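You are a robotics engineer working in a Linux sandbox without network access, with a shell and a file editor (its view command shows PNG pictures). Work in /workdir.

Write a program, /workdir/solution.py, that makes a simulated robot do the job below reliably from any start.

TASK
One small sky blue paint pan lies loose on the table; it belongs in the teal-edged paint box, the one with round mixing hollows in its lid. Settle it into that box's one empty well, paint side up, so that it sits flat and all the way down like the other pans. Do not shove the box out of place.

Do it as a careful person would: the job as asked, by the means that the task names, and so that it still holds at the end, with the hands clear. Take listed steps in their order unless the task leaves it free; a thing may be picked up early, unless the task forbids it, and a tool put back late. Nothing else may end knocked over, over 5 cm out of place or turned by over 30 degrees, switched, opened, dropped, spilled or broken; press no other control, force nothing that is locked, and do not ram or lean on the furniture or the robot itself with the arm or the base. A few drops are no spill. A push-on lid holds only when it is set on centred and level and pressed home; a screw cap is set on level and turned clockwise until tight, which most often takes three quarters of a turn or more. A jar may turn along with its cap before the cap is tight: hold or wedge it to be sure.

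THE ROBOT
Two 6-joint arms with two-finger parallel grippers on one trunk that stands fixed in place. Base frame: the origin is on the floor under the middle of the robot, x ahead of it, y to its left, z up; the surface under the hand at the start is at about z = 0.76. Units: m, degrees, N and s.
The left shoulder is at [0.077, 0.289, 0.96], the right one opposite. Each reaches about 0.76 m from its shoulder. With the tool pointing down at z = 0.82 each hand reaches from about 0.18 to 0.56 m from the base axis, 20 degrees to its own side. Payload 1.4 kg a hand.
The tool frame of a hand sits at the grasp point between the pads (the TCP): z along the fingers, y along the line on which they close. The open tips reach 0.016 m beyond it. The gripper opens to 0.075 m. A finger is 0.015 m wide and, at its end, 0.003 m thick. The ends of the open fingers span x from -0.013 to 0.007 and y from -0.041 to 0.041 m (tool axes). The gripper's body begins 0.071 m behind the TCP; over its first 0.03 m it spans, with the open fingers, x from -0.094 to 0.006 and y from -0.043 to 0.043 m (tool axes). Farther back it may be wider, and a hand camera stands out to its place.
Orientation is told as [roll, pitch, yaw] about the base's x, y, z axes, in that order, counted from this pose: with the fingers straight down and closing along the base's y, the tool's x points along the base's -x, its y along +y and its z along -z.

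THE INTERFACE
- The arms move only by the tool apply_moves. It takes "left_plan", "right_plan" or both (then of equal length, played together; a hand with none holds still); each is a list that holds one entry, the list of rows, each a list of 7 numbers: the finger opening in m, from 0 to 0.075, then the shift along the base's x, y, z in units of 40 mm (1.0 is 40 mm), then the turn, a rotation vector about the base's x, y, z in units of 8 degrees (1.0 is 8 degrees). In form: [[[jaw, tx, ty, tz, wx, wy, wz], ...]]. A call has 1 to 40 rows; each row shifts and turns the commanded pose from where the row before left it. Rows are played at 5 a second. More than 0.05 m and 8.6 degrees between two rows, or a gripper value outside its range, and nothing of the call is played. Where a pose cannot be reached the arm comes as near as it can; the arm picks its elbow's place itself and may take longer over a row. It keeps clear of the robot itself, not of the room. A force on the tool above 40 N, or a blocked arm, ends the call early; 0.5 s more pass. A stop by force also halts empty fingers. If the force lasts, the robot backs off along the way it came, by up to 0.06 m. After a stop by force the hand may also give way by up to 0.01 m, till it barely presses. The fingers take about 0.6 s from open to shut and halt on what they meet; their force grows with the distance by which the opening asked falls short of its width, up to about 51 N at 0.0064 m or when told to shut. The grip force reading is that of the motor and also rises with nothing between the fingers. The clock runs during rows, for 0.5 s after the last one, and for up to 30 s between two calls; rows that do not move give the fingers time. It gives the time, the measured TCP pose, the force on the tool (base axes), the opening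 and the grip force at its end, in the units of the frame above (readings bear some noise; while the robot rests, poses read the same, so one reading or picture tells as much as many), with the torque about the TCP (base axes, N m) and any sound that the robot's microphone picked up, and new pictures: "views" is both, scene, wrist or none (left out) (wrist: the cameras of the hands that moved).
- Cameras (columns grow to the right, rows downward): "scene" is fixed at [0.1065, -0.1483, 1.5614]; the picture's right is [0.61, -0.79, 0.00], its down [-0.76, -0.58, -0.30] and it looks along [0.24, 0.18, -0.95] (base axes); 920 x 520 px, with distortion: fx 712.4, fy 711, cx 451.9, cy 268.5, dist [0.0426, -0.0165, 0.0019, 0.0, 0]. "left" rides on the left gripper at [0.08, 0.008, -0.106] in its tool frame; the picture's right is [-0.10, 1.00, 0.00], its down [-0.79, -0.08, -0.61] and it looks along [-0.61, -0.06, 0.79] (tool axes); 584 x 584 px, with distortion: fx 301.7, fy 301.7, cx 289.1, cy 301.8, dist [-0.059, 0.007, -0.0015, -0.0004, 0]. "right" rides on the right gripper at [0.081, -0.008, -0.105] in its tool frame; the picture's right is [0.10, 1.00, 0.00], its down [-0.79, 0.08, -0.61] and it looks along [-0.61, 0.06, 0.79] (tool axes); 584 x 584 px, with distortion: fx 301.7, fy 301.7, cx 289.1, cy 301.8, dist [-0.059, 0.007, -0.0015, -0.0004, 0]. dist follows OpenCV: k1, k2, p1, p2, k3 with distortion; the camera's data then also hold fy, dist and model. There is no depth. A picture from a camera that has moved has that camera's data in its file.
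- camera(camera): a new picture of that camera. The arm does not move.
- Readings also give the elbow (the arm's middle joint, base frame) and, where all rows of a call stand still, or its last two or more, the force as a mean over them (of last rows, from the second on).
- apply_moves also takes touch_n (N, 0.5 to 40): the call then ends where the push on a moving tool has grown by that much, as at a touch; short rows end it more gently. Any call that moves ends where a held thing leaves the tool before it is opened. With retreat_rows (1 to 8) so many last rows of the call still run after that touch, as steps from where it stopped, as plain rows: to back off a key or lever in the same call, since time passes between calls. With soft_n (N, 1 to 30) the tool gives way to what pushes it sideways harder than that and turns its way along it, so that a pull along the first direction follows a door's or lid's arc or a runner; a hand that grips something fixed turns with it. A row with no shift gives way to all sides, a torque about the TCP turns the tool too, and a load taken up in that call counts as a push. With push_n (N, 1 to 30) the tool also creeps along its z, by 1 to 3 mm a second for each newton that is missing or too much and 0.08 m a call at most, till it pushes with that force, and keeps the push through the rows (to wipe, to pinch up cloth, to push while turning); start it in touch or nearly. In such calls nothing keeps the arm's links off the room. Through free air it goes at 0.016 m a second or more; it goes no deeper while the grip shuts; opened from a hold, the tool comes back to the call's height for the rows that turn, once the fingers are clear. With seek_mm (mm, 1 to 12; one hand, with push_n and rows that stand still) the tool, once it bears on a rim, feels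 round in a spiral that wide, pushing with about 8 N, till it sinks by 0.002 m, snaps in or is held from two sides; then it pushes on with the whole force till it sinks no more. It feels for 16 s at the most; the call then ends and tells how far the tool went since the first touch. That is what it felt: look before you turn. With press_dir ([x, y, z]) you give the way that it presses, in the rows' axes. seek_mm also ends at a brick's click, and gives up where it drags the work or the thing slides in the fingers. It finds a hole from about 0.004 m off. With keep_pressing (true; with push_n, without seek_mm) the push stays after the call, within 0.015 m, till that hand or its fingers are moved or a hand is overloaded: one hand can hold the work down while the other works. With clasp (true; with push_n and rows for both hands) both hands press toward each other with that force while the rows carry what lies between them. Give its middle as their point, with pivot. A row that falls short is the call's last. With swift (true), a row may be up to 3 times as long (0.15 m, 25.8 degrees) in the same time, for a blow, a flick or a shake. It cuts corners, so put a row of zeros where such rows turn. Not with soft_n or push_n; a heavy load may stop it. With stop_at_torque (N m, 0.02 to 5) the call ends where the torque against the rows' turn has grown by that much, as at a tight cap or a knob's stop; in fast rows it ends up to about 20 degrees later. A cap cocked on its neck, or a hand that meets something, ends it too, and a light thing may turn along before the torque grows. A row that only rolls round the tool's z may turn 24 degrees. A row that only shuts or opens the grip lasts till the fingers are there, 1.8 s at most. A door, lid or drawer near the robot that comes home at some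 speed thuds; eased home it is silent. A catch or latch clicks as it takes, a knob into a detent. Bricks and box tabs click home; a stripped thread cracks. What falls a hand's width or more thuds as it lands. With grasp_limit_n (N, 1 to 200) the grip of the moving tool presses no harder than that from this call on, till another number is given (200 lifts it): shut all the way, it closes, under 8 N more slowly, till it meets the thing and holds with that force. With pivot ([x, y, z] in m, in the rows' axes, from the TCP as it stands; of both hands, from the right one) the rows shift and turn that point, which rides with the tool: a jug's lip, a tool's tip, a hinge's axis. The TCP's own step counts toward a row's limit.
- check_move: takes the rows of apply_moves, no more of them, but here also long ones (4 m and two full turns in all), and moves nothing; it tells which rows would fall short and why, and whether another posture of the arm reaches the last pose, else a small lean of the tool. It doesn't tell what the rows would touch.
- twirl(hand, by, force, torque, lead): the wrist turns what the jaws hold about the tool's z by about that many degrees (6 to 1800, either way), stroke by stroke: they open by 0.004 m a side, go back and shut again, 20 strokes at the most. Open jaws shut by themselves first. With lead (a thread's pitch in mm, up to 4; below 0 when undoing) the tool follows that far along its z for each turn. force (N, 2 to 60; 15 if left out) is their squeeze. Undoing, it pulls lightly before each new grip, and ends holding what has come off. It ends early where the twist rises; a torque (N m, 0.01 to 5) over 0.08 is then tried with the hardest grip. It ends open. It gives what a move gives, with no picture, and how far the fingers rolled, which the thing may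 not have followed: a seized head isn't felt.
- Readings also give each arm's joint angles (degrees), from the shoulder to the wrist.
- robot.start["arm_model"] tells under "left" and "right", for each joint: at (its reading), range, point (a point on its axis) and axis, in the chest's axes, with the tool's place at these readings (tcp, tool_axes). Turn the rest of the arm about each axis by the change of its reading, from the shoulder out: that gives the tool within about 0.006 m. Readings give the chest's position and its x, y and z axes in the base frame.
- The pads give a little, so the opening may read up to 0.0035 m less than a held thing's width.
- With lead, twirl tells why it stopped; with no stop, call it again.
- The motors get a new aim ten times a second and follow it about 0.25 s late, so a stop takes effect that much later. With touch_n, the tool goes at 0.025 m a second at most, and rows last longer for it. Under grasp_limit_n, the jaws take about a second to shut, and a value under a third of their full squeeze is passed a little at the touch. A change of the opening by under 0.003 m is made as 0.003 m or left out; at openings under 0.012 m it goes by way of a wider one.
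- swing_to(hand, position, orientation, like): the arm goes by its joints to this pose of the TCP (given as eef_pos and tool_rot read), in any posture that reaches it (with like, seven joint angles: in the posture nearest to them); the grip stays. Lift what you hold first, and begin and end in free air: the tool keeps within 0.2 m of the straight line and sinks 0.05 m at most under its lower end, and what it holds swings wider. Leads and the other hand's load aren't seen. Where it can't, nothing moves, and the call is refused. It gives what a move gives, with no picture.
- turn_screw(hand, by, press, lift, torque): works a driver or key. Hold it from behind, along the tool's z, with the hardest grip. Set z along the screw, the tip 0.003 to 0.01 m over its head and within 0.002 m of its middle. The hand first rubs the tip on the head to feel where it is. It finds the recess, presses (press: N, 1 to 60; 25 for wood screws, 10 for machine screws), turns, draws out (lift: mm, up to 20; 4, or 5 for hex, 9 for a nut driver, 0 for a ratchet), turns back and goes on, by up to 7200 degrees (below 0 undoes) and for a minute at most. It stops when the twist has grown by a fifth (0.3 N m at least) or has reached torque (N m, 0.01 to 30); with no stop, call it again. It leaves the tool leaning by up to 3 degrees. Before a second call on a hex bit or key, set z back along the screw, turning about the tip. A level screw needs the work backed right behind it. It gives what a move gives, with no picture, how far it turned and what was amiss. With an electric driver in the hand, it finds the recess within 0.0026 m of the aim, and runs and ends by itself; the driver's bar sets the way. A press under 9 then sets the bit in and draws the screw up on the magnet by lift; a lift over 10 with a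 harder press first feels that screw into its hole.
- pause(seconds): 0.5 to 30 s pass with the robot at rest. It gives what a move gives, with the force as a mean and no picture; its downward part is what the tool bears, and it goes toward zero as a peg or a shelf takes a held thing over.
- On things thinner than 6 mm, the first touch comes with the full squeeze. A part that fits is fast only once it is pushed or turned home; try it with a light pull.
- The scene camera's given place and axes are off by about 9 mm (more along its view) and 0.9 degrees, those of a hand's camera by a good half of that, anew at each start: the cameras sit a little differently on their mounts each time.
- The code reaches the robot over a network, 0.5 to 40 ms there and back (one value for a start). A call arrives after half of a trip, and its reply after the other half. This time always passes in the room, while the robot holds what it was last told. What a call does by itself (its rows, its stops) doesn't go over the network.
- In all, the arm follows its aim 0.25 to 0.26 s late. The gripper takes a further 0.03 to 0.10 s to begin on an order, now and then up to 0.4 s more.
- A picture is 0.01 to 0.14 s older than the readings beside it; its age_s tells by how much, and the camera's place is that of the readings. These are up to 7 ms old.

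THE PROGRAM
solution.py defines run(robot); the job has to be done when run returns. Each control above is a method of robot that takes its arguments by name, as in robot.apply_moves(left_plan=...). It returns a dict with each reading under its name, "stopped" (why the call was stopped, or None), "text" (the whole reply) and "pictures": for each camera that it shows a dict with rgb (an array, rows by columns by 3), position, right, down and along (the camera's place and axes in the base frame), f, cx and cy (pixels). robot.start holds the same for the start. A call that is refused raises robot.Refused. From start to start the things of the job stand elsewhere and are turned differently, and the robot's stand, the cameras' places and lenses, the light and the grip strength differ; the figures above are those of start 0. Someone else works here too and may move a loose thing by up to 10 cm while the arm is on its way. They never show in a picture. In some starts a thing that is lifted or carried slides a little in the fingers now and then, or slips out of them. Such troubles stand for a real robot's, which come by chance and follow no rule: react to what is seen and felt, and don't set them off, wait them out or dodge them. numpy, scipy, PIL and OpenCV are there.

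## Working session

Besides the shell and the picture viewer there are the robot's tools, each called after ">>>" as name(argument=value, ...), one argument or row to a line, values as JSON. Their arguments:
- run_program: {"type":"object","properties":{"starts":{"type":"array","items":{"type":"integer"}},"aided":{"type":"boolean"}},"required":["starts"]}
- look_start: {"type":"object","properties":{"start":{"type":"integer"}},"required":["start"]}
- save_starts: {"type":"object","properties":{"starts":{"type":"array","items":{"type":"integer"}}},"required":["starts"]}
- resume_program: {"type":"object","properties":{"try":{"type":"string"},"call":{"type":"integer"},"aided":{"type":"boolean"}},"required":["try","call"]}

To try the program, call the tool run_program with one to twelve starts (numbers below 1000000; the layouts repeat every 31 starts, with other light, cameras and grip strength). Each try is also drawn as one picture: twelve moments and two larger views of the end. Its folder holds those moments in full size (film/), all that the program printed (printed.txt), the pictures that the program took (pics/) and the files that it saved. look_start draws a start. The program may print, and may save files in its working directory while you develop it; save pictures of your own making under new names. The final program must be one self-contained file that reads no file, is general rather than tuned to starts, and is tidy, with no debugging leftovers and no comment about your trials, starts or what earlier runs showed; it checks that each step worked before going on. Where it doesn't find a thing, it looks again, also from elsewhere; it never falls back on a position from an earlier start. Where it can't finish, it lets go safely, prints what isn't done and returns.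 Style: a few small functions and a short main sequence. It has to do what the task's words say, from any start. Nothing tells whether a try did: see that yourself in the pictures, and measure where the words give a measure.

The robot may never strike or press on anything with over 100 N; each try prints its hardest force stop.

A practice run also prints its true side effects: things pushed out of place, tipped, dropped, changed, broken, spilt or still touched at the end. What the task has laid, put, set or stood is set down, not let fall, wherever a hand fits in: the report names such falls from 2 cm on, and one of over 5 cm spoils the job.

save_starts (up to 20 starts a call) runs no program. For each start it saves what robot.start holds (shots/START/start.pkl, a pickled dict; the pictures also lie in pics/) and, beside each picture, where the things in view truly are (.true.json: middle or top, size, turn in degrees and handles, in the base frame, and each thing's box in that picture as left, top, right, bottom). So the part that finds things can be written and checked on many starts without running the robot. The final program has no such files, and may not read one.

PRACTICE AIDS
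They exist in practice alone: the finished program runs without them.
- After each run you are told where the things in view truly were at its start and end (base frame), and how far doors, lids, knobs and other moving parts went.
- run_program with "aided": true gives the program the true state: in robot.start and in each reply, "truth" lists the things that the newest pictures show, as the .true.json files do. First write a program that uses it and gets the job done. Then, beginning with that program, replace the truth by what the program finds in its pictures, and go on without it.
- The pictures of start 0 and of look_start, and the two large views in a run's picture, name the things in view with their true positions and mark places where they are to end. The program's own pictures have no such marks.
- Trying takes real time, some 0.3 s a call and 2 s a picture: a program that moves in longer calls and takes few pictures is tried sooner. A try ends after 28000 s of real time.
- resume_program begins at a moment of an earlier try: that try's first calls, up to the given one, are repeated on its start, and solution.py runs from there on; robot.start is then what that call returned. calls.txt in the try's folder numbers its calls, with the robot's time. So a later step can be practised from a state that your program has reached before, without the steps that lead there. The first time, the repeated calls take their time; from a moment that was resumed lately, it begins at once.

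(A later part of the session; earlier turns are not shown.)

View /workdir/runs/021_start160/film.png

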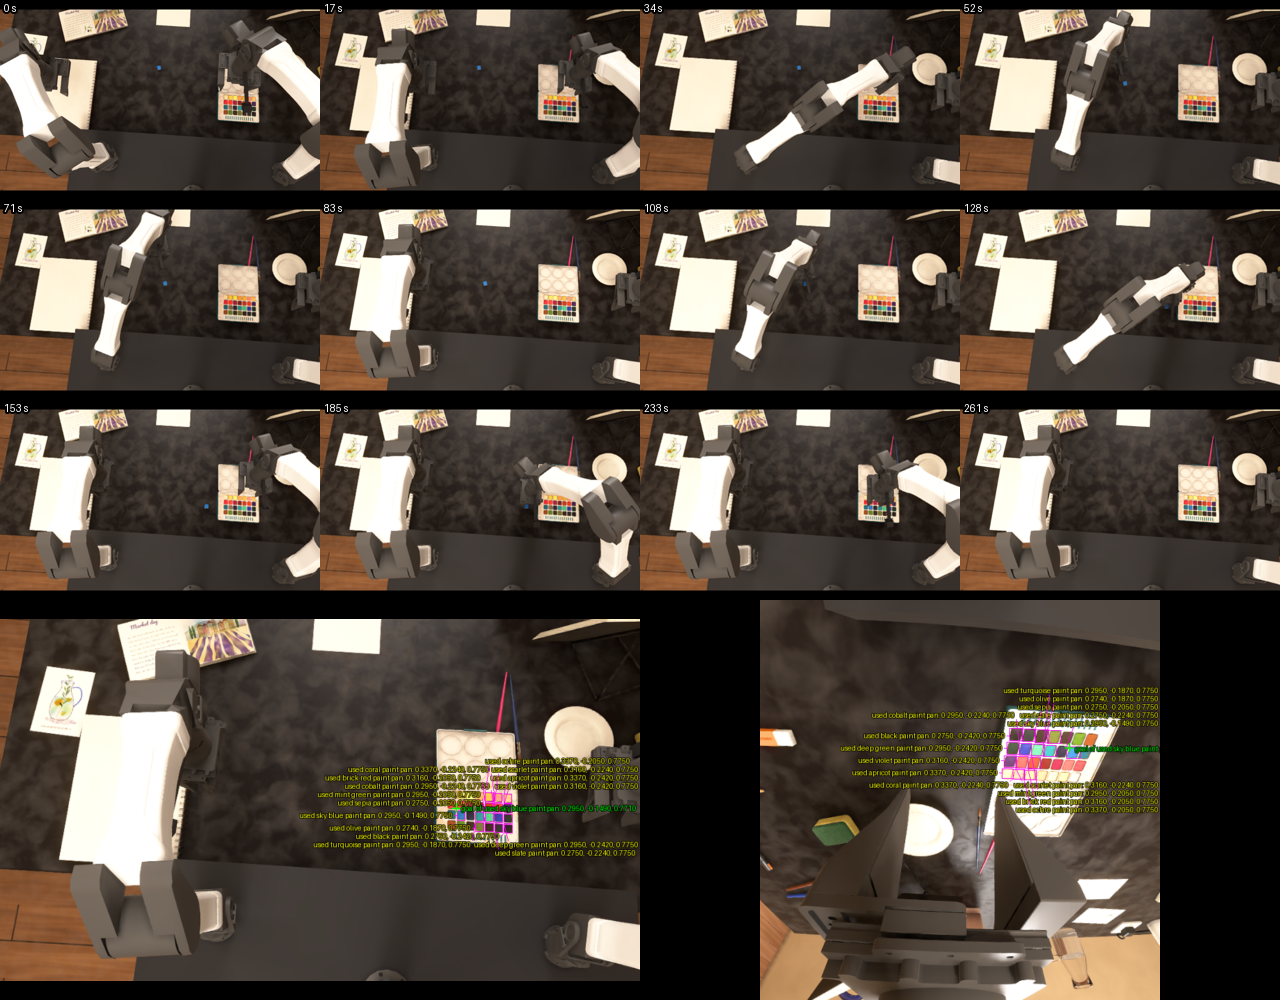

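>>> run_program(
  starts=[163,164,165,166,167,168,169,170,171,172],
)

```text
start 163: the program ran to its end; ended at 127 s after 60 calls; force stops 0; side effects: none; picture: runs/022_start163/film.png
truly, at the start (base frame, m): used sky blue paint pan middle [0.418, -0.008, 0.764], turned 164.0 degrees; sky blue well of the used paint box top [0.296, -0.099, 0.771], turned -90.0 degrees; used apricot paint pan middle [0.337, -0.192, 0.775], turned -90.0 degrees; used violet paint pan middle [0.316, -0.192, 0.775], turned -90.0 degrees; used deep green paint pan middle [0.296, -0.192, 0.775], turned -90.0 degrees; used coral paint pan middle [0.337, -0.173, 0.775], turned -90.0 degrees; used scarlet paint pan middle [0.316, -0.173, 0.775], turned -90.0 degrees; used cobalt paint pan middle [0.296, -0.173, 0.775], turned -90.0 degrees; used black paint pan middle [0.275, -0.192, 0.775], turned -90.0 degrees; used ochre paint pan middle [0.337, -0.155, 0.775], turned -90.0 degrees; used brick red paint pan middle [0.316, -0.155, 0.775], turned -90.0 degrees; used slate paint pan middle [0.275, -0.173, 0.775], turned -90.0 degrees; used mint green paint pan middle [0.296, -0.155, 0.775], turned -90.0 degrees; used orange paint pan middle [0.337, -0.136, 0.775], turned -90.0 degrees; used crimson paint pan middle [0.316, -0.136, 0.775], turned -90.0 degrees; used sepia paint pan middle [0.275, -0.155, 0.775], turned -90.0 degrees
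truly, at the end (base frame, m): used sky blue paint pan middle [0.295, -0.099, 0.775], turned 90.0 degrees; sky blue well of the used paint box top [0.295, -0.099, 0.771], turned -90.0 degrees; used black paint pan middle [0.275, -0.192, 0.775], turned -90.0 degrees; used deep green paint pan middle [0.295, -0.192, 0.775], turned -90.0 degrees; used violet paint pan middle [0.316, -0.192, 0.775], turned -90.0 degrees; used apricot paint pan middle [0.337, -0.192, 0.775], turned -90.0 degrees; used slate paint pan middle [0.275, -0.174, 0.775], turned -90.0 degrees; used cobalt paint pan middle [0.295, -0.173, 0.775], turned -90.0 degrees; used scarlet paint pan middle [0.316, -0.173, 0.775], turned -90.0 degrees; used coral paint pan middle [0.337, -0.173, 0.775], turned -90.0 degrees; used sepia paint pan middle [0.275, -0.155, 0.775], turned -90.0 degrees; used mint green paint pan middle [0.295, -0.155, 0.775], turned -90.0 degrees; used brick red paint pan middle [0.316, -0.155, 0.775], turned -90.0 degrees; used ochre paint pan middle [0.337, -0.155, 0.775], turned -90.0 degrees; used olive paint pan middle [0.275, -0.136, 0.775], turned -90.0 degrees; used turquoise paint pan middle [0.295, -0.136, 0.775], turned -90.0 degrees
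truly, parts that move: used paint box lid turns from 0 (shut) to 185 (open) degrees: 183.9 at the start, 183.9 to 183.9 on the way, 183.9 at the end
The pan sits flush in its well.

start 164: the program ran to its end; ended at 223 s after 96 calls; force stops 0; side effects: none; picture: runs/022_start164/film.png
truly, at the start (base frame, m): used sky blue paint pan middle [0.476, 0.165, 0.764], turned -29.0 degrees; sky blue well of the used paint box top [0.296, -0.049, 0.771], turned -90.0 degrees; used brick red paint pan middle [0.316, -0.105, 0.775], turned -90.0 degrees; used crimson paint pan middle [0.316, -0.086, 0.775], turned -90.0 degrees; used ochre paint pan middle [0.337, -0.105, 0.775], turned -90.0 degrees; used scarlet paint pan middle [0.316, -0.123, 0.775], turned -90.0 degrees; used mint green paint pan middle [0.296, -0.105, 0.775], turned -90.0 degrees; used orange paint pan middle [0.337, -0.086, 0.775], turned -90.0 degrees; used turquoise paint pan middle [0.296, -0.086, 0.775], turned -90.0 degrees; used coral paint pan middle [0.337, -0.123, 0.775], turned -90.0 degrees; used cobalt paint pan middle [0.296, -0.123, 0.775], turned -90.0 degrees; used magenta paint pan middle [0.316, -0.068, 0.775], turned -90.0 degrees; used lemon yellow paint pan middle [0.337, -0.068, 0.775], turned -90.0 degrees; used violet paint pan middle [0.316, -0.142, 0.775], turned -90.0 degrees; used indigo paint pan middle [0.296, -0.068, 0.775], turned -90.0 degrees; used sepia paint pan middle [0.275, -0.105, 0.775], turned -90.0 degrees
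truly, at the end (base frame, m): used sky blue paint pan middle [0.294, -0.048, 0.775], turned 90.0 degrees; sky blue well of the used paint box top [0.295, -0.049, 0.771], turned -90.0 degrees; used black paint pan middle [0.275, -0.142, 0.775], turned -90.0 degrees; used deep green paint pan middle [0.295, -0.142, 0.775], turned -90.0 degrees; eraser middle [0.3, -0.5, 0.766], turned 90.0 degrees; used violet paint pan middle [0.316, -0.142, 0.775], turned -90.0 degrees; used apricot paint pan middle [0.337, -0.142, 0.775], turned -90.0 degrees; used slate paint pan middle [0.275, -0.124, 0.775], turned -90.0 degrees; used cobalt paint pan middle [0.295, -0.123, 0.775], turned -90.0 degrees; used scarlet paint pan middle [0.316, -0.123, 0.775], turned -90.0 degrees; used coral paint pan middle [0.337, -0.123, 0.775], turned -90.0 degrees; mixing saucer middle [0.475, -0.29, 0.77], turned 90.0 degrees; used sepia paint pan middle [0.274, -0.105, 0.775], turned -90.0 degrees; used mint green paint pan middle [0.295, -0.105, 0.775], turned -90.0 degrees; used brick red paint pan middle [0.316, -0.105, 0.775], turned -90.0 degrees; used ochre paint pan middle [0.337, -0.105, 0.775], turned -90.0 degrees
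truly, parts that move: used paint box lid turns from 0 (shut) to 185 (open) degrees: 183.9 at the start, 183.9 to 183.9 on the way, 183.9 at the end
The pan sits flush in its well.

start 165: the program ran to its end; ended at 132 s after 61 calls; force stops 0; side effects: none; picture: runs/022_start165/film.png
truly, at the start (base frame, m): used sky blue paint pan middle [0.308, 0.062, 0.764], turned 11.0 degrees; sky blue well of the used paint box top [0.296, -0.049, 0.771], turned -90.0 degrees; used scarlet paint pan middle [0.316, -0.123, 0.775], turned -90.0 degrees; used cobalt paint pan middle [0.296, -0.123, 0.775], turned -90.0 degrees; used brick red paint pan middle [0.316, -0.105, 0.775], turned -90.0 degrees; used mint green paint pan middle [0.296, -0.105, 0.775], turned -90.0 degrees; used violet paint pan middle [0.316, -0.142, 0.775], turned -90.0 degrees; used deep green paint pan middle [0.296, -0.142, 0.775], turned -90.0 degrees; used coral paint pan middle [0.337, -0.123, 0.775], turned -90.0 degrees; used ochre paint pan middle [0.337, -0.105, 0.775], turned -90.0 degrees; used crimson paint pan middle [0.316, -0.086, 0.775], turned -90.0 degrees; used slate paint pan middle [0.275, -0.123, 0.775], turned -90.0 degrees; used turquoise paint pan middle [0.296, -0.086, 0.775], turned -90.0 degrees; used apricot paint pan middle [0.337, -0.142, 0.775], turned -90.0 degrees; used sepia paint pan middle [0.275, -0.105, 0.775], turned -90.0 degrees; used black paint pan middle [0.275, -0.142, 0.775], turned -90.0 degrees
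truly, at the end (base frame, m): used sky blue paint pan middle [0.296, -0.05, 0.775], turned -90.0 degrees; sky blue well of the used paint box top [0.295, -0.049, 0.771], turned -90.0 degrees; eraser middle [0.3, -0.5, 0.766], turned 90.0 degrees; used black paint pan middle [0.275, -0.142, 0.775], turned -90.0 degrees; used deep green paint pan middle [0.295, -0.142, 0.775], turned -90.0 degrees; used violet paint pan middle [0.316, -0.142, 0.775], turned -90.0 degrees; used apricot paint pan middle [0.337, -0.142, 0.775], turned -90.0 degrees; used slate paint pan middle [0.275, -0.124, 0.775], turned -90.0 degrees; used cobalt paint pan middle [0.295, -0.124, 0.775], turned -90.0 degrees; used scarlet paint pan middle [0.316, -0.124, 0.775], turned -90.0 degrees; mixing saucer middle [0.475, -0.29, 0.77], turned 90.0 degrees; used coral paint pan middle [0.337, -0.124, 0.775], turned -90.0 degrees; used sepia paint pan middle [0.275, -0.105, 0.775], turned -90.0 degrees; used mint green paint pan middle [0.295, -0.105, 0.775], turned -90.0 degrees; used brick red paint pan middle [0.316, -0.105, 0.775], turned -90.0 degrees; used ochre paint pan middle [0.337, -0.105, 0.775], turned -90.0 degrees
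truly, parts that move: used paint box lid turns from 0 (shut) to 185 (open) degrees: 183.9 at the start, 183.9 to 183.9 on the way, 183.9 at the end
The pan sits flush in its well.

start 166: the program ran to its end; ended at 206 s after 88 calls; force stops 0; side effects: none; picture: runs/022_start166/film.png
truly, at the start (base frame, m): used sky blue paint pan middle [0.339, 0.156, 0.764], turned 177.0 degrees; sky blue well of the used paint box top [0.296, -0.049, 0.771], turned -90.0 degrees; used sap green paint pan middle [0.275, -0.049, 0.775], turned -90.0 degrees; used umber paint pan middle [0.275, -0.067, 0.775], turned -90.0 degrees; used sienna paint pan middle [0.275, -0.03, 0.775], turned -90.0 degrees; used indigo paint pan middle [0.296, -0.067, 0.775], turned -90.0 degrees; used teal paint pan middle [0.296, -0.03, 0.775], turned -90.0 degrees; used olive paint pan middle [0.275, -0.086, 0.775], turned -90.0 degrees; used turquoise paint pan middle [0.296, -0.086, 0.775], turned -90.0 degrees; used vermilion paint pan middle [0.316, -0.049, 0.775], turned -90.0 degrees; used magenta paint pan middle [0.316, -0.067, 0.775], turned -90.0 degrees; used rose red paint pan middle [0.316, -0.03, 0.775], turned -90.0 degrees; used sepia paint pan middle [0.275, -0.105, 0.775], turned -90.0 degrees; used crimson paint pan middle [0.316, -0.086, 0.775], turned -90.0 degrees; used mint green paint pan middle [0.296, -0.105, 0.775], turned -90.0 degrees; used paint box middle [0.3, -0.08, 0.771], turned -90.0 degrees
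truly, at the end (base frame, m): used sky blue paint pan middle [0.295, -0.048, 0.775], turned -91.0 degrees; sky blue well of the used paint box top [0.295, -0.049, 0.771], turned -90.0 degrees; eraser middle [0.3, -0.5, 0.766], turned 90.0 degrees; used black paint pan middle [0.275, -0.142, 0.775], turned -90.0 degrees; used deep green paint pan middle [0.295, -0.142, 0.775], turned -90.0 degrees; used violet paint pan middle [0.316, -0.142, 0.775], turned -90.0 degrees; used apricot paint pan middle [0.337, -0.142, 0.775], turned -90.0 degrees; used slate paint pan middle [0.275, -0.123, 0.775], turned -90.0 degrees; used cobalt paint pan middle [0.295, -0.123, 0.775], turned -90.0 degrees; used scarlet paint pan middle [0.316, -0.123, 0.775], turned -90.0 degrees; mixing saucer middle [0.475, -0.29, 0.77], turned 90.0 degrees; used coral paint pan middle [0.337, -0.123, 0.775], turned -90.0 degrees; used sepia paint pan middle [0.274, -0.105, 0.775], turned -90.0 degrees; used mint green paint pan middle [0.295, -0.105, 0.775], turned -90.0 degrees; used brick red paint pan middle [0.316, -0.105, 0.775], turned -90.0 degrees; used ochre paint pan middle [0.337, -0.105, 0.775], turned -90.0 degrees
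truly, parts that move: used paint box lid turns from 0 (shut) to 185 (open) degrees: 183.9 at the start, 183.9 to 183.9 on the way, 183.9 at the end
The pan sits flush in its well.

start 167: the program ran to its end; ended at 137 s after 68 calls; force stops 0; side effects: none; picture: runs/022_start167/film.png
truly, at the start (base frame, m): used sky blue paint pan middle [0.264, -0.065, 0.764], turned -31.0 degrees; sky blue well of the used paint box top [0.296, -0.149, 0.771], turned -90.0 degrees; used deep green paint pan middle [0.296, -0.242, 0.775], turned -90.0 degrees; used violet paint pan middle [0.316, -0.242, 0.775], turned -90.0 degrees; used black paint pan middle [0.275, -0.242, 0.775], turned -90.0 degrees; used apricot paint pan middle [0.337, -0.242, 0.775], turned -90.0 degrees; used sienna paint pan middle [0.275, -0.13, 0.775], turned -90.0 degrees; used teal paint pan middle [0.296, -0.13, 0.775], turned -90.0 degrees; used cobalt paint pan middle [0.296, -0.223, 0.775], turned -90.0 degrees; used scarlet paint pan middle [0.316, -0.223, 0.775], turned -90.0 degrees; used rose red paint pan middle [0.316, -0.13, 0.775], turned -90.0 degrees; used slate paint pan middle [0.275, -0.223, 0.775], turned -90.0 degrees; used coral paint pan middle [0.337, -0.223, 0.775], turned -90.0 degrees; used sand paint pan middle [0.337, -0.13, 0.775], turned -90.0 degrees; used sap green paint pan middle [0.275, -0.149, 0.775], turned -90.0 degrees; used mint green paint pan middle [0.296, -0.205, 0.775], turned -90.0 degrees
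truly, at the end (base frame, m): used sky blue paint pan middle [0.295, -0.149, 0.775], turned -91.0 degrees; sky blue well of the used paint box top [0.295, -0.149, 0.771], turned -90.0 degrees; used black paint pan middle [0.275, -0.242, 0.775], turned -90.0 degrees; used deep green paint pan middle [0.295, -0.242, 0.775], turned -90.0 degrees; used violet paint pan middle [0.316, -0.242, 0.775], turned -90.0 degrees; used slate paint pan middle [0.275, -0.223, 0.775], turned -90.0 degrees; used cobalt paint pan middle [0.295, -0.223, 0.775], turned -90.0 degrees; used apricot paint pan middle [0.337, -0.242, 0.775], turned -90.0 degrees; used scarlet paint pan middle [0.316, -0.223, 0.775], turned -90.0 degrees; used sepia paint pan middle [0.275, -0.205, 0.775], turned -90.0 degrees; used coral paint pan middle [0.337, -0.223, 0.775], turned -90.0 degrees; used mint green paint pan middle [0.295, -0.205, 0.775], turned -90.0 degrees; used brick red paint pan middle [0.316, -0.205, 0.775], turned -90.0 degrees; used ochre paint pan middle [0.337, -0.205, 0.775], turned -90.0 degrees; used olive paint pan middle [0.275, -0.186, 0.775], turned -90.0 degrees; used turquoise paint pan middle [0.295, -0.186, 0.775], turned -90.0 degrees
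truly, parts that move: used paint box lid turns from 0 (shut) to 185 (open) degrees: 183.9 at the start, 183.9 to 183.9 on the way, 183.9 at the end
The pan sits flush in its well.

start 168: the program ran to its end; ended at 223 s after 96 calls; force stops 0; side effects: none; picture: runs/022_start168/film.png
truly, at the start (base frame, m): used sky blue paint pan middle [0.335, 0.198, 0.764], turned -93.0 degrees; sky blue well of the used paint box top [0.296, -0.099, 0.771], turned -90.0 degrees; used sienna paint pan middle [0.275, -0.08, 0.775], turned -90.0 degrees; used teal paint pan middle [0.296, -0.08, 0.775], turned -90.0 degrees; used sap green paint pan middle [0.275, -0.099, 0.775], turned -90.0 degrees; used rose red paint pan middle [0.316, -0.08, 0.775], turned -90.0 degrees; used vermilion paint pan middle [0.316, -0.099, 0.775], turned -90.0 degrees; used umber paint pan middle [0.275, -0.117, 0.775], turned -90.0 degrees; used sand paint pan middle [0.337, -0.08, 0.775], turned -90.0 degrees; used indigo paint pan middle [0.296, -0.117, 0.775], turned -90.0 degrees; used magenta paint pan middle [0.316, -0.117, 0.775], turned -90.0 degrees; used deep yellow paint pan middle [0.337, -0.099, 0.775], turned -90.0 degrees; used olive paint pan middle [0.275, -0.136, 0.775], turned -90.0 degrees; used turquoise paint pan middle [0.296, -0.136, 0.775], turned -90.0 degrees; used lemon yellow paint pan middle [0.337, -0.117, 0.775], turned -90.0 degrees; used paint box middle [0.3, -0.13, 0.771], turned -90.0 degrees
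truly, at the end (base frame, m): used sky blue paint pan middle [0.295, -0.098, 0.775], turned -90.0 degrees; sky blue well of the used paint box top [0.295, -0.099, 0.771], turned -90.0 degrees; used black paint pan middle [0.275, -0.192, 0.775], turned -90.0 degrees; used deep green paint pan middle [0.295, -0.192, 0.775], turned -90.0 degrees; used violet paint pan middle [0.316, -0.192, 0.775], turned -90.0 degrees; used apricot paint pan middle [0.337, -0.192, 0.775], turned -90.0 degrees; used slate paint pan middle [0.275, -0.174, 0.775], turned -90.0 degrees; used cobalt paint pan middle [0.295, -0.173, 0.775], turned -90.0 degrees; used scarlet paint pan middle [0.316, -0.173, 0.775], turned -90.0 degrees; used coral paint pan middle [0.337, -0.173, 0.775], turned -90.0 degrees; used sepia paint pan middle [0.275, -0.155, 0.775], turned -90.0 degrees; used mint green paint pan middle [0.295, -0.155, 0.775], turned -90.0 degrees; used brick red paint pan middle [0.316, -0.155, 0.775], turned -90.0 degrees; used ochre paint pan middle [0.337, -0.155, 0.775], turned -90.0 degrees; used olive paint pan middle [0.274, -0.136, 0.775], turned -90.0 degrees; used turquoise paint pan middle [0.295, -0.136, 0.775], turned -90.0 degrees
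truly, parts that move: used paint box lid turns from 0 (shut) to 185 (open) degrees: 183.9 at the start, 183.9 to 183.9 on the way, 183.9 at the end
The pan sits flush in its well.

start 169: the program ran to its end; ended at 194 s after 87 calls; force stops 0; side effects: none; picture: runs/022_start169/film.png
truly, at the start (base frame, m): used sky blue paint pan middle [0.503, -0.014, 0.764], turned 78.0 degrees; sky blue well of the used paint box top [0.346, -0.149, 0.771], turned -90.0 degrees; used slate paint pan middle [0.325, -0.223, 0.775], turned -90.0 degrees; used sepia paint pan middle [0.325, -0.205, 0.775], turned -90.0 degrees; used cobalt paint pan middle [0.346, -0.223, 0.775], turned -90.0 degrees; used black paint pan middle [0.325, -0.242, 0.775], turned -90.0 degrees; used mint green paint pan middle [0.346, -0.205, 0.775], turned -90.0 degrees; used deep green paint pan middle [0.346, -0.242, 0.775], turned -90.0 degrees; used olive paint pan middle [0.325, -0.186, 0.775], turned -90.0 degrees; used scarlet paint pan middle [0.366, -0.223, 0.775], turned -90.0 degrees; used turquoise paint pan middle [0.346, -0.186, 0.775], turned -90.0 degrees; used brick red paint pan middle [0.366, -0.205, 0.775], turned -90.0 degrees; used violet paint pan middle [0.366, -0.242, 0.775], turned -90.0 degrees; used crimson paint pan middle [0.366, -0.186, 0.775], turned -90.0 degrees; used umber paint pan middle [0.325, -0.168, 0.775], turned -90.0 degrees; used indigo paint pan middle [0.346, -0.168, 0.775], turned -90.0 degrees
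truly, at the end (base frame, m): used sky blue paint pan middle [0.345, -0.149, 0.775], turned 90.0 degrees; sky blue well of the used paint box top [0.345, -0.149, 0.771], turned -90.0 degrees; used black paint pan middle [0.325, -0.242, 0.775], turned -90.0 degrees; used deep green paint pan middle [0.345, -0.242, 0.775], turned -90.0 degrees; used slate paint pan middle [0.324, -0.224, 0.775], turned -90.0 degrees; used violet paint pan middle [0.366, -0.242, 0.775], turned -90.0 degrees; used cobalt paint pan middle [0.345, -0.224, 0.775], turned -90.0 degrees; used sepia paint pan middle [0.324, -0.205, 0.775], turned -90.0 degrees; used scarlet paint pan middle [0.366, -0.224, 0.775], turned -90.0 degrees; used apricot paint pan middle [0.387, -0.242, 0.775], turned -90.0 degrees; used mint green paint pan middle [0.345, -0.205, 0.775], turned -90.0 degrees; used olive paint pan middle [0.324, -0.186, 0.775], turned -90.0 degrees; used coral paint pan middle [0.387, -0.223, 0.775], turned -90.0 degrees; used brick red paint pan middle [0.366, -0.205, 0.775], turned -90.0 degrees; used turquoise paint pan middle [0.345, -0.186, 0.775], turned -90.0 degrees; used ochre paint pan middle [0.387, -0.205, 0.775], turned -90.0 degrees
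truly, parts that move: used paint box lid turns from 0 (shut) to 185 (open) degrees: 183.9 at the start, 183.9 to 183.9 on the way, 183.9 at the end
The pan sits flush in its well.

start 170: the program ran to its end; ended at 122 s after 59 calls; force stops 0; side effects: none; picture: runs/022_start170/film.png
truly, at the start (base frame, m): used sky blue paint pan middle [0.254, -0.034, 0.764], turned 148.0 degrees; sky blue well of the used paint box top [0.296, -0.149, 0.771], turned -90.0 degrees; used violet paint pan middle [0.316, -0.242, 0.775], turned -90.0 degrees; used deep green paint pan middle [0.296, -0.242, 0.775], turned -90.0 degrees; used apricot paint pan middle [0.337, -0.242, 0.775], turned -90.0 degrees; used black paint pan middle [0.275, -0.242, 0.775], turned -90.0 degrees; used scarlet paint pan middle [0.316, -0.223, 0.775], turned -90.0 degrees; used cobalt paint pan middle [0.296, -0.223, 0.775], turned -90.0 degrees; used coral paint pan middle [0.337, -0.223, 0.775], turned -90.0 degrees; used slate paint pan middle [0.275, -0.223, 0.775], turned -90.0 degrees; used brick red paint pan middle [0.316, -0.205, 0.775], turned -90.0 degrees; used mint green paint pan middle [0.296, -0.205, 0.775], turned -90.0 degrees; used ochre paint pan middle [0.337, -0.205, 0.775], turned -90.0 degrees; used sienna paint pan middle [0.275, -0.13, 0.775], turned -90.0 degrees; used teal paint pan middle [0.296, -0.13, 0.775], turned -90.0 degrees; used sepia paint pan middle [0.275, -0.205, 0.775], turned -90.0 degrees
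truly, at the end (base frame, m): used sky blue paint pan middle [0.295, -0.148, 0.775], turned 90.0 degrees; sky blue well of the used paint box top [0.295, -0.149, 0.771], turned -90.0 degrees; used black paint pan middle [0.275, -0.242, 0.775], turned -90.0 degrees; used deep green paint pan middle [0.295, -0.242, 0.775], turned -90.0 degrees; used violet paint pan middle [0.316, -0.242, 0.775], turned -90.0 degrees; used slate paint pan middle [0.275, -0.223, 0.775], turned -90.0 degrees; used cobalt paint pan middle [0.295, -0.223, 0.775], turned -90.0 degrees; used apricot paint pan middle [0.337, -0.242, 0.775], turned -90.0 degrees; used scarlet paint pan middle [0.316, -0.223, 0.775], turned -90.0 degrees; used sepia paint pan middle [0.275, -0.205, 0.775], turned -90.0 degrees; used coral paint pan middle [0.337, -0.223, 0.775], turned -90.0 degrees; used mint green paint pan middle [0.295, -0.205, 0.775], turned -90.0 degrees; used brick red paint pan middle [0.316, -0.205, 0.775], turned -90.0 degrees; used ochre paint pan middle [0.337, -0.205, 0.775], turned -90.0 degrees; used olive paint pan middle [0.275, -0.186, 0.775], turned -90.0 degrees; used turquoise paint pan middle [0.295, -0.186, 0.775], turned -90.0 degrees
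truly, parts that move: used paint box lid turns from 0 (shut) to 185 (open) degrees: 183.9 at the start, 183.9 to 183.9 on the way, 183.9 at the end
The pan sits flush in its well.

start 171: the program ran to its end; ended at 213 s after 93 calls; force stops 0; side effects: none; picture: runs/022_start171/film.png
truly, at the start (base frame, m): used sky blue paint pan middle [0.408, 0.198, 0.764], turned 61.0 degrees; sky blue well of the used paint box top [0.346, -0.049, 0.771], turned -90.0 degrees; used umber paint pan middle [0.325, -0.067, 0.775], turned -90.0 degrees; used sap green paint pan middle [0.325, -0.049, 0.775], turned -90.0 degrees; used olive paint pan middle [0.325, -0.086, 0.775], turned -90.0 degrees; used sienna paint pan middle [0.325, -0.03, 0.775], turned -90.0 degrees; used sepia paint pan middle [0.325, -0.105, 0.775], turned -90.0 degrees; used indigo paint pan middle [0.346, -0.067, 0.775], turned -90.0 degrees; used turquoise paint pan middle [0.346, -0.086, 0.775], turned -90.0 degrees; used teal paint pan middle [0.346, -0.03, 0.775], turned -90.0 degrees; used slate paint pan middle [0.325, -0.123, 0.775], turned -90.0 degrees; used mint green paint pan middle [0.346, -0.105, 0.775], turned -90.0 degrees; used paint box middle [0.35, -0.08, 0.771], turned -90.0 degrees; used magenta paint pan middle [0.366, -0.067, 0.775], turned -90.0 degrees; used vermilion paint pan middle [0.366, -0.049, 0.775], turned -90.0 degrees; used black paint pan middle [0.325, -0.142, 0.775], turned -90.0 degrees
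truly, at the end (base frame, m): used sky blue paint pan middle [0.346, -0.049, 0.775], turned 90.0 degrees; sky blue well of the used paint box top [0.345, -0.049, 0.771], turned -90.0 degrees; used black paint pan middle [0.325, -0.142, 0.775], turned -90.0 degrees; eraser middle [0.35, -0.5, 0.766], turned 90.0 degrees; used deep green paint pan middle [0.345, -0.142, 0.775], turned -90.0 degrees; used violet paint pan middle [0.366, -0.142, 0.775], turned -90.0 degrees; used slate paint pan middle [0.325, -0.123, 0.775], turned -90.0 degrees; used cobalt paint pan middle [0.345, -0.123, 0.775], turned -90.0 degrees; used apricot paint pan middle [0.387, -0.142, 0.775], turned -90.0 degrees; used scarlet paint pan middle [0.366, -0.123, 0.775], turned -90.0 degrees; used sepia paint pan middle [0.325, -0.105, 0.775], turned -90.0 degrees; used coral paint pan middle [0.387, -0.123, 0.775], turned -90.0 degrees; used mint green paint pan middle [0.345, -0.105, 0.775], turned -90.0 degrees; used brick red paint pan middle [0.366, -0.105, 0.775], turned -90.0 degrees; used olive paint pan middle [0.325, -0.086, 0.775], turned -90.0 degrees; used ochre paint pan middle [0.387, -0.105, 0.775], turned -90.0 degrees
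truly, parts that move: used paint box lid turns from 0 (shut) to 185 (open) degrees: 183.9 at the start, 183.9 to 183.9 on the way, 183.9 at the end
The pan sits flush in its well.

start 172: the program ran to its end; ended at 206 s after 91 calls; force stops 0; side effects: none; picture: runs/022_start172/film.png
truly, at the start (base frame, m): used sky blue paint pan middle [0.352, 0.033, 0.764], turned 169.0 degrees; sky blue well of the used paint box top [0.296, -0.099, 0.771], turned -90.0 degrees; used sienna paint pan middle [0.275, -0.08, 0.775], turned -90.0 degrees; used cobalt paint pan middle [0.296, -0.173, 0.775], turned -90.0 degrees; used teal paint pan middle [0.296, -0.08, 0.775], turned -90.0 degrees; used mint green paint pan middle [0.296, -0.155, 0.775], turned -90.0 degrees; used deep green paint pan middle [0.296, -0.192, 0.775], turned -90.0 degrees; used slate paint pan middle [0.275, -0.173, 0.775], turned -90.0 degrees; used scarlet paint pan middle [0.316, -0.173, 0.775], turned -90.0 degrees; used sepia paint pan middle [0.275, -0.155, 0.775], turned -90.0 degrees; used black paint pan middle [0.275, -0.192, 0.775], turned -90.0 degrees; used brick red paint pan middle [0.316, -0.155, 0.775], turned -90.0 degrees; used violet paint pan middle [0.316, -0.192, 0.775], turned -90.0 degrees; used turquoise paint pan middle [0.296, -0.136, 0.775], turned -90.0 degrees; used coral paint pan middle [0.337, -0.173, 0.775], turned -90.0 degrees; used olive paint pan middle [0.275, -0.136, 0.775], turned -90.0 degrees
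truly, at the end (base frame, m): used sky blue paint pan middle [0.295, -0.099, 0.775], turned 90.0 degrees; sky blue well of the used paint box top [0.295, -0.099, 0.771], turned -90.0 degrees; used black paint pan middle [0.275, -0.192, 0.775], turned -90.0 degrees; used deep green paint pan middle [0.295, -0.192, 0.775], turned -90.0 degrees; used violet paint pan middle [0.316, -0.192, 0.775], turned -90.0 degrees; used apricot paint pan middle [0.337, -0.192, 0.775], turned -90.0 degrees; used slate paint pan middle [0.275, -0.173, 0.775], turned -90.0 degrees; used cobalt paint pan middle [0.295, -0.173, 0.775], turned -90.0 degrees; used scarlet paint pan middle [0.316, -0.173, 0.775], turned -90.0 degrees; used coral paint pan middle [0.337, -0.173, 0.775], turned -90.0 degrees; used sepia paint pan middle [0.275, -0.155, 0.775], turned -90.0 degrees; used mint green paint pan middle [0.295, -0.155, 0.775], turned -90.0 degrees; used brick red paint pan middle [0.316, -0.155, 0.775], turned -90.0 degrees; used ochre paint pan middle [0.337, -0.155, 0.775], turned -90.0 degrees; used olive paint pan middle [0.275, -0.136, 0.775], turned -90.0 degrees; used turquoise paint pan middle [0.295, -0.136, 0.775], turned -90.0 degrees
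truly, parts that move: used paint box lid turns from 0 (shut) to 185 (open) degrees: 183.9 at the start, 183.9 to 183.9 on the way, 183.9 at the end
The pan sits flush in its well.
```

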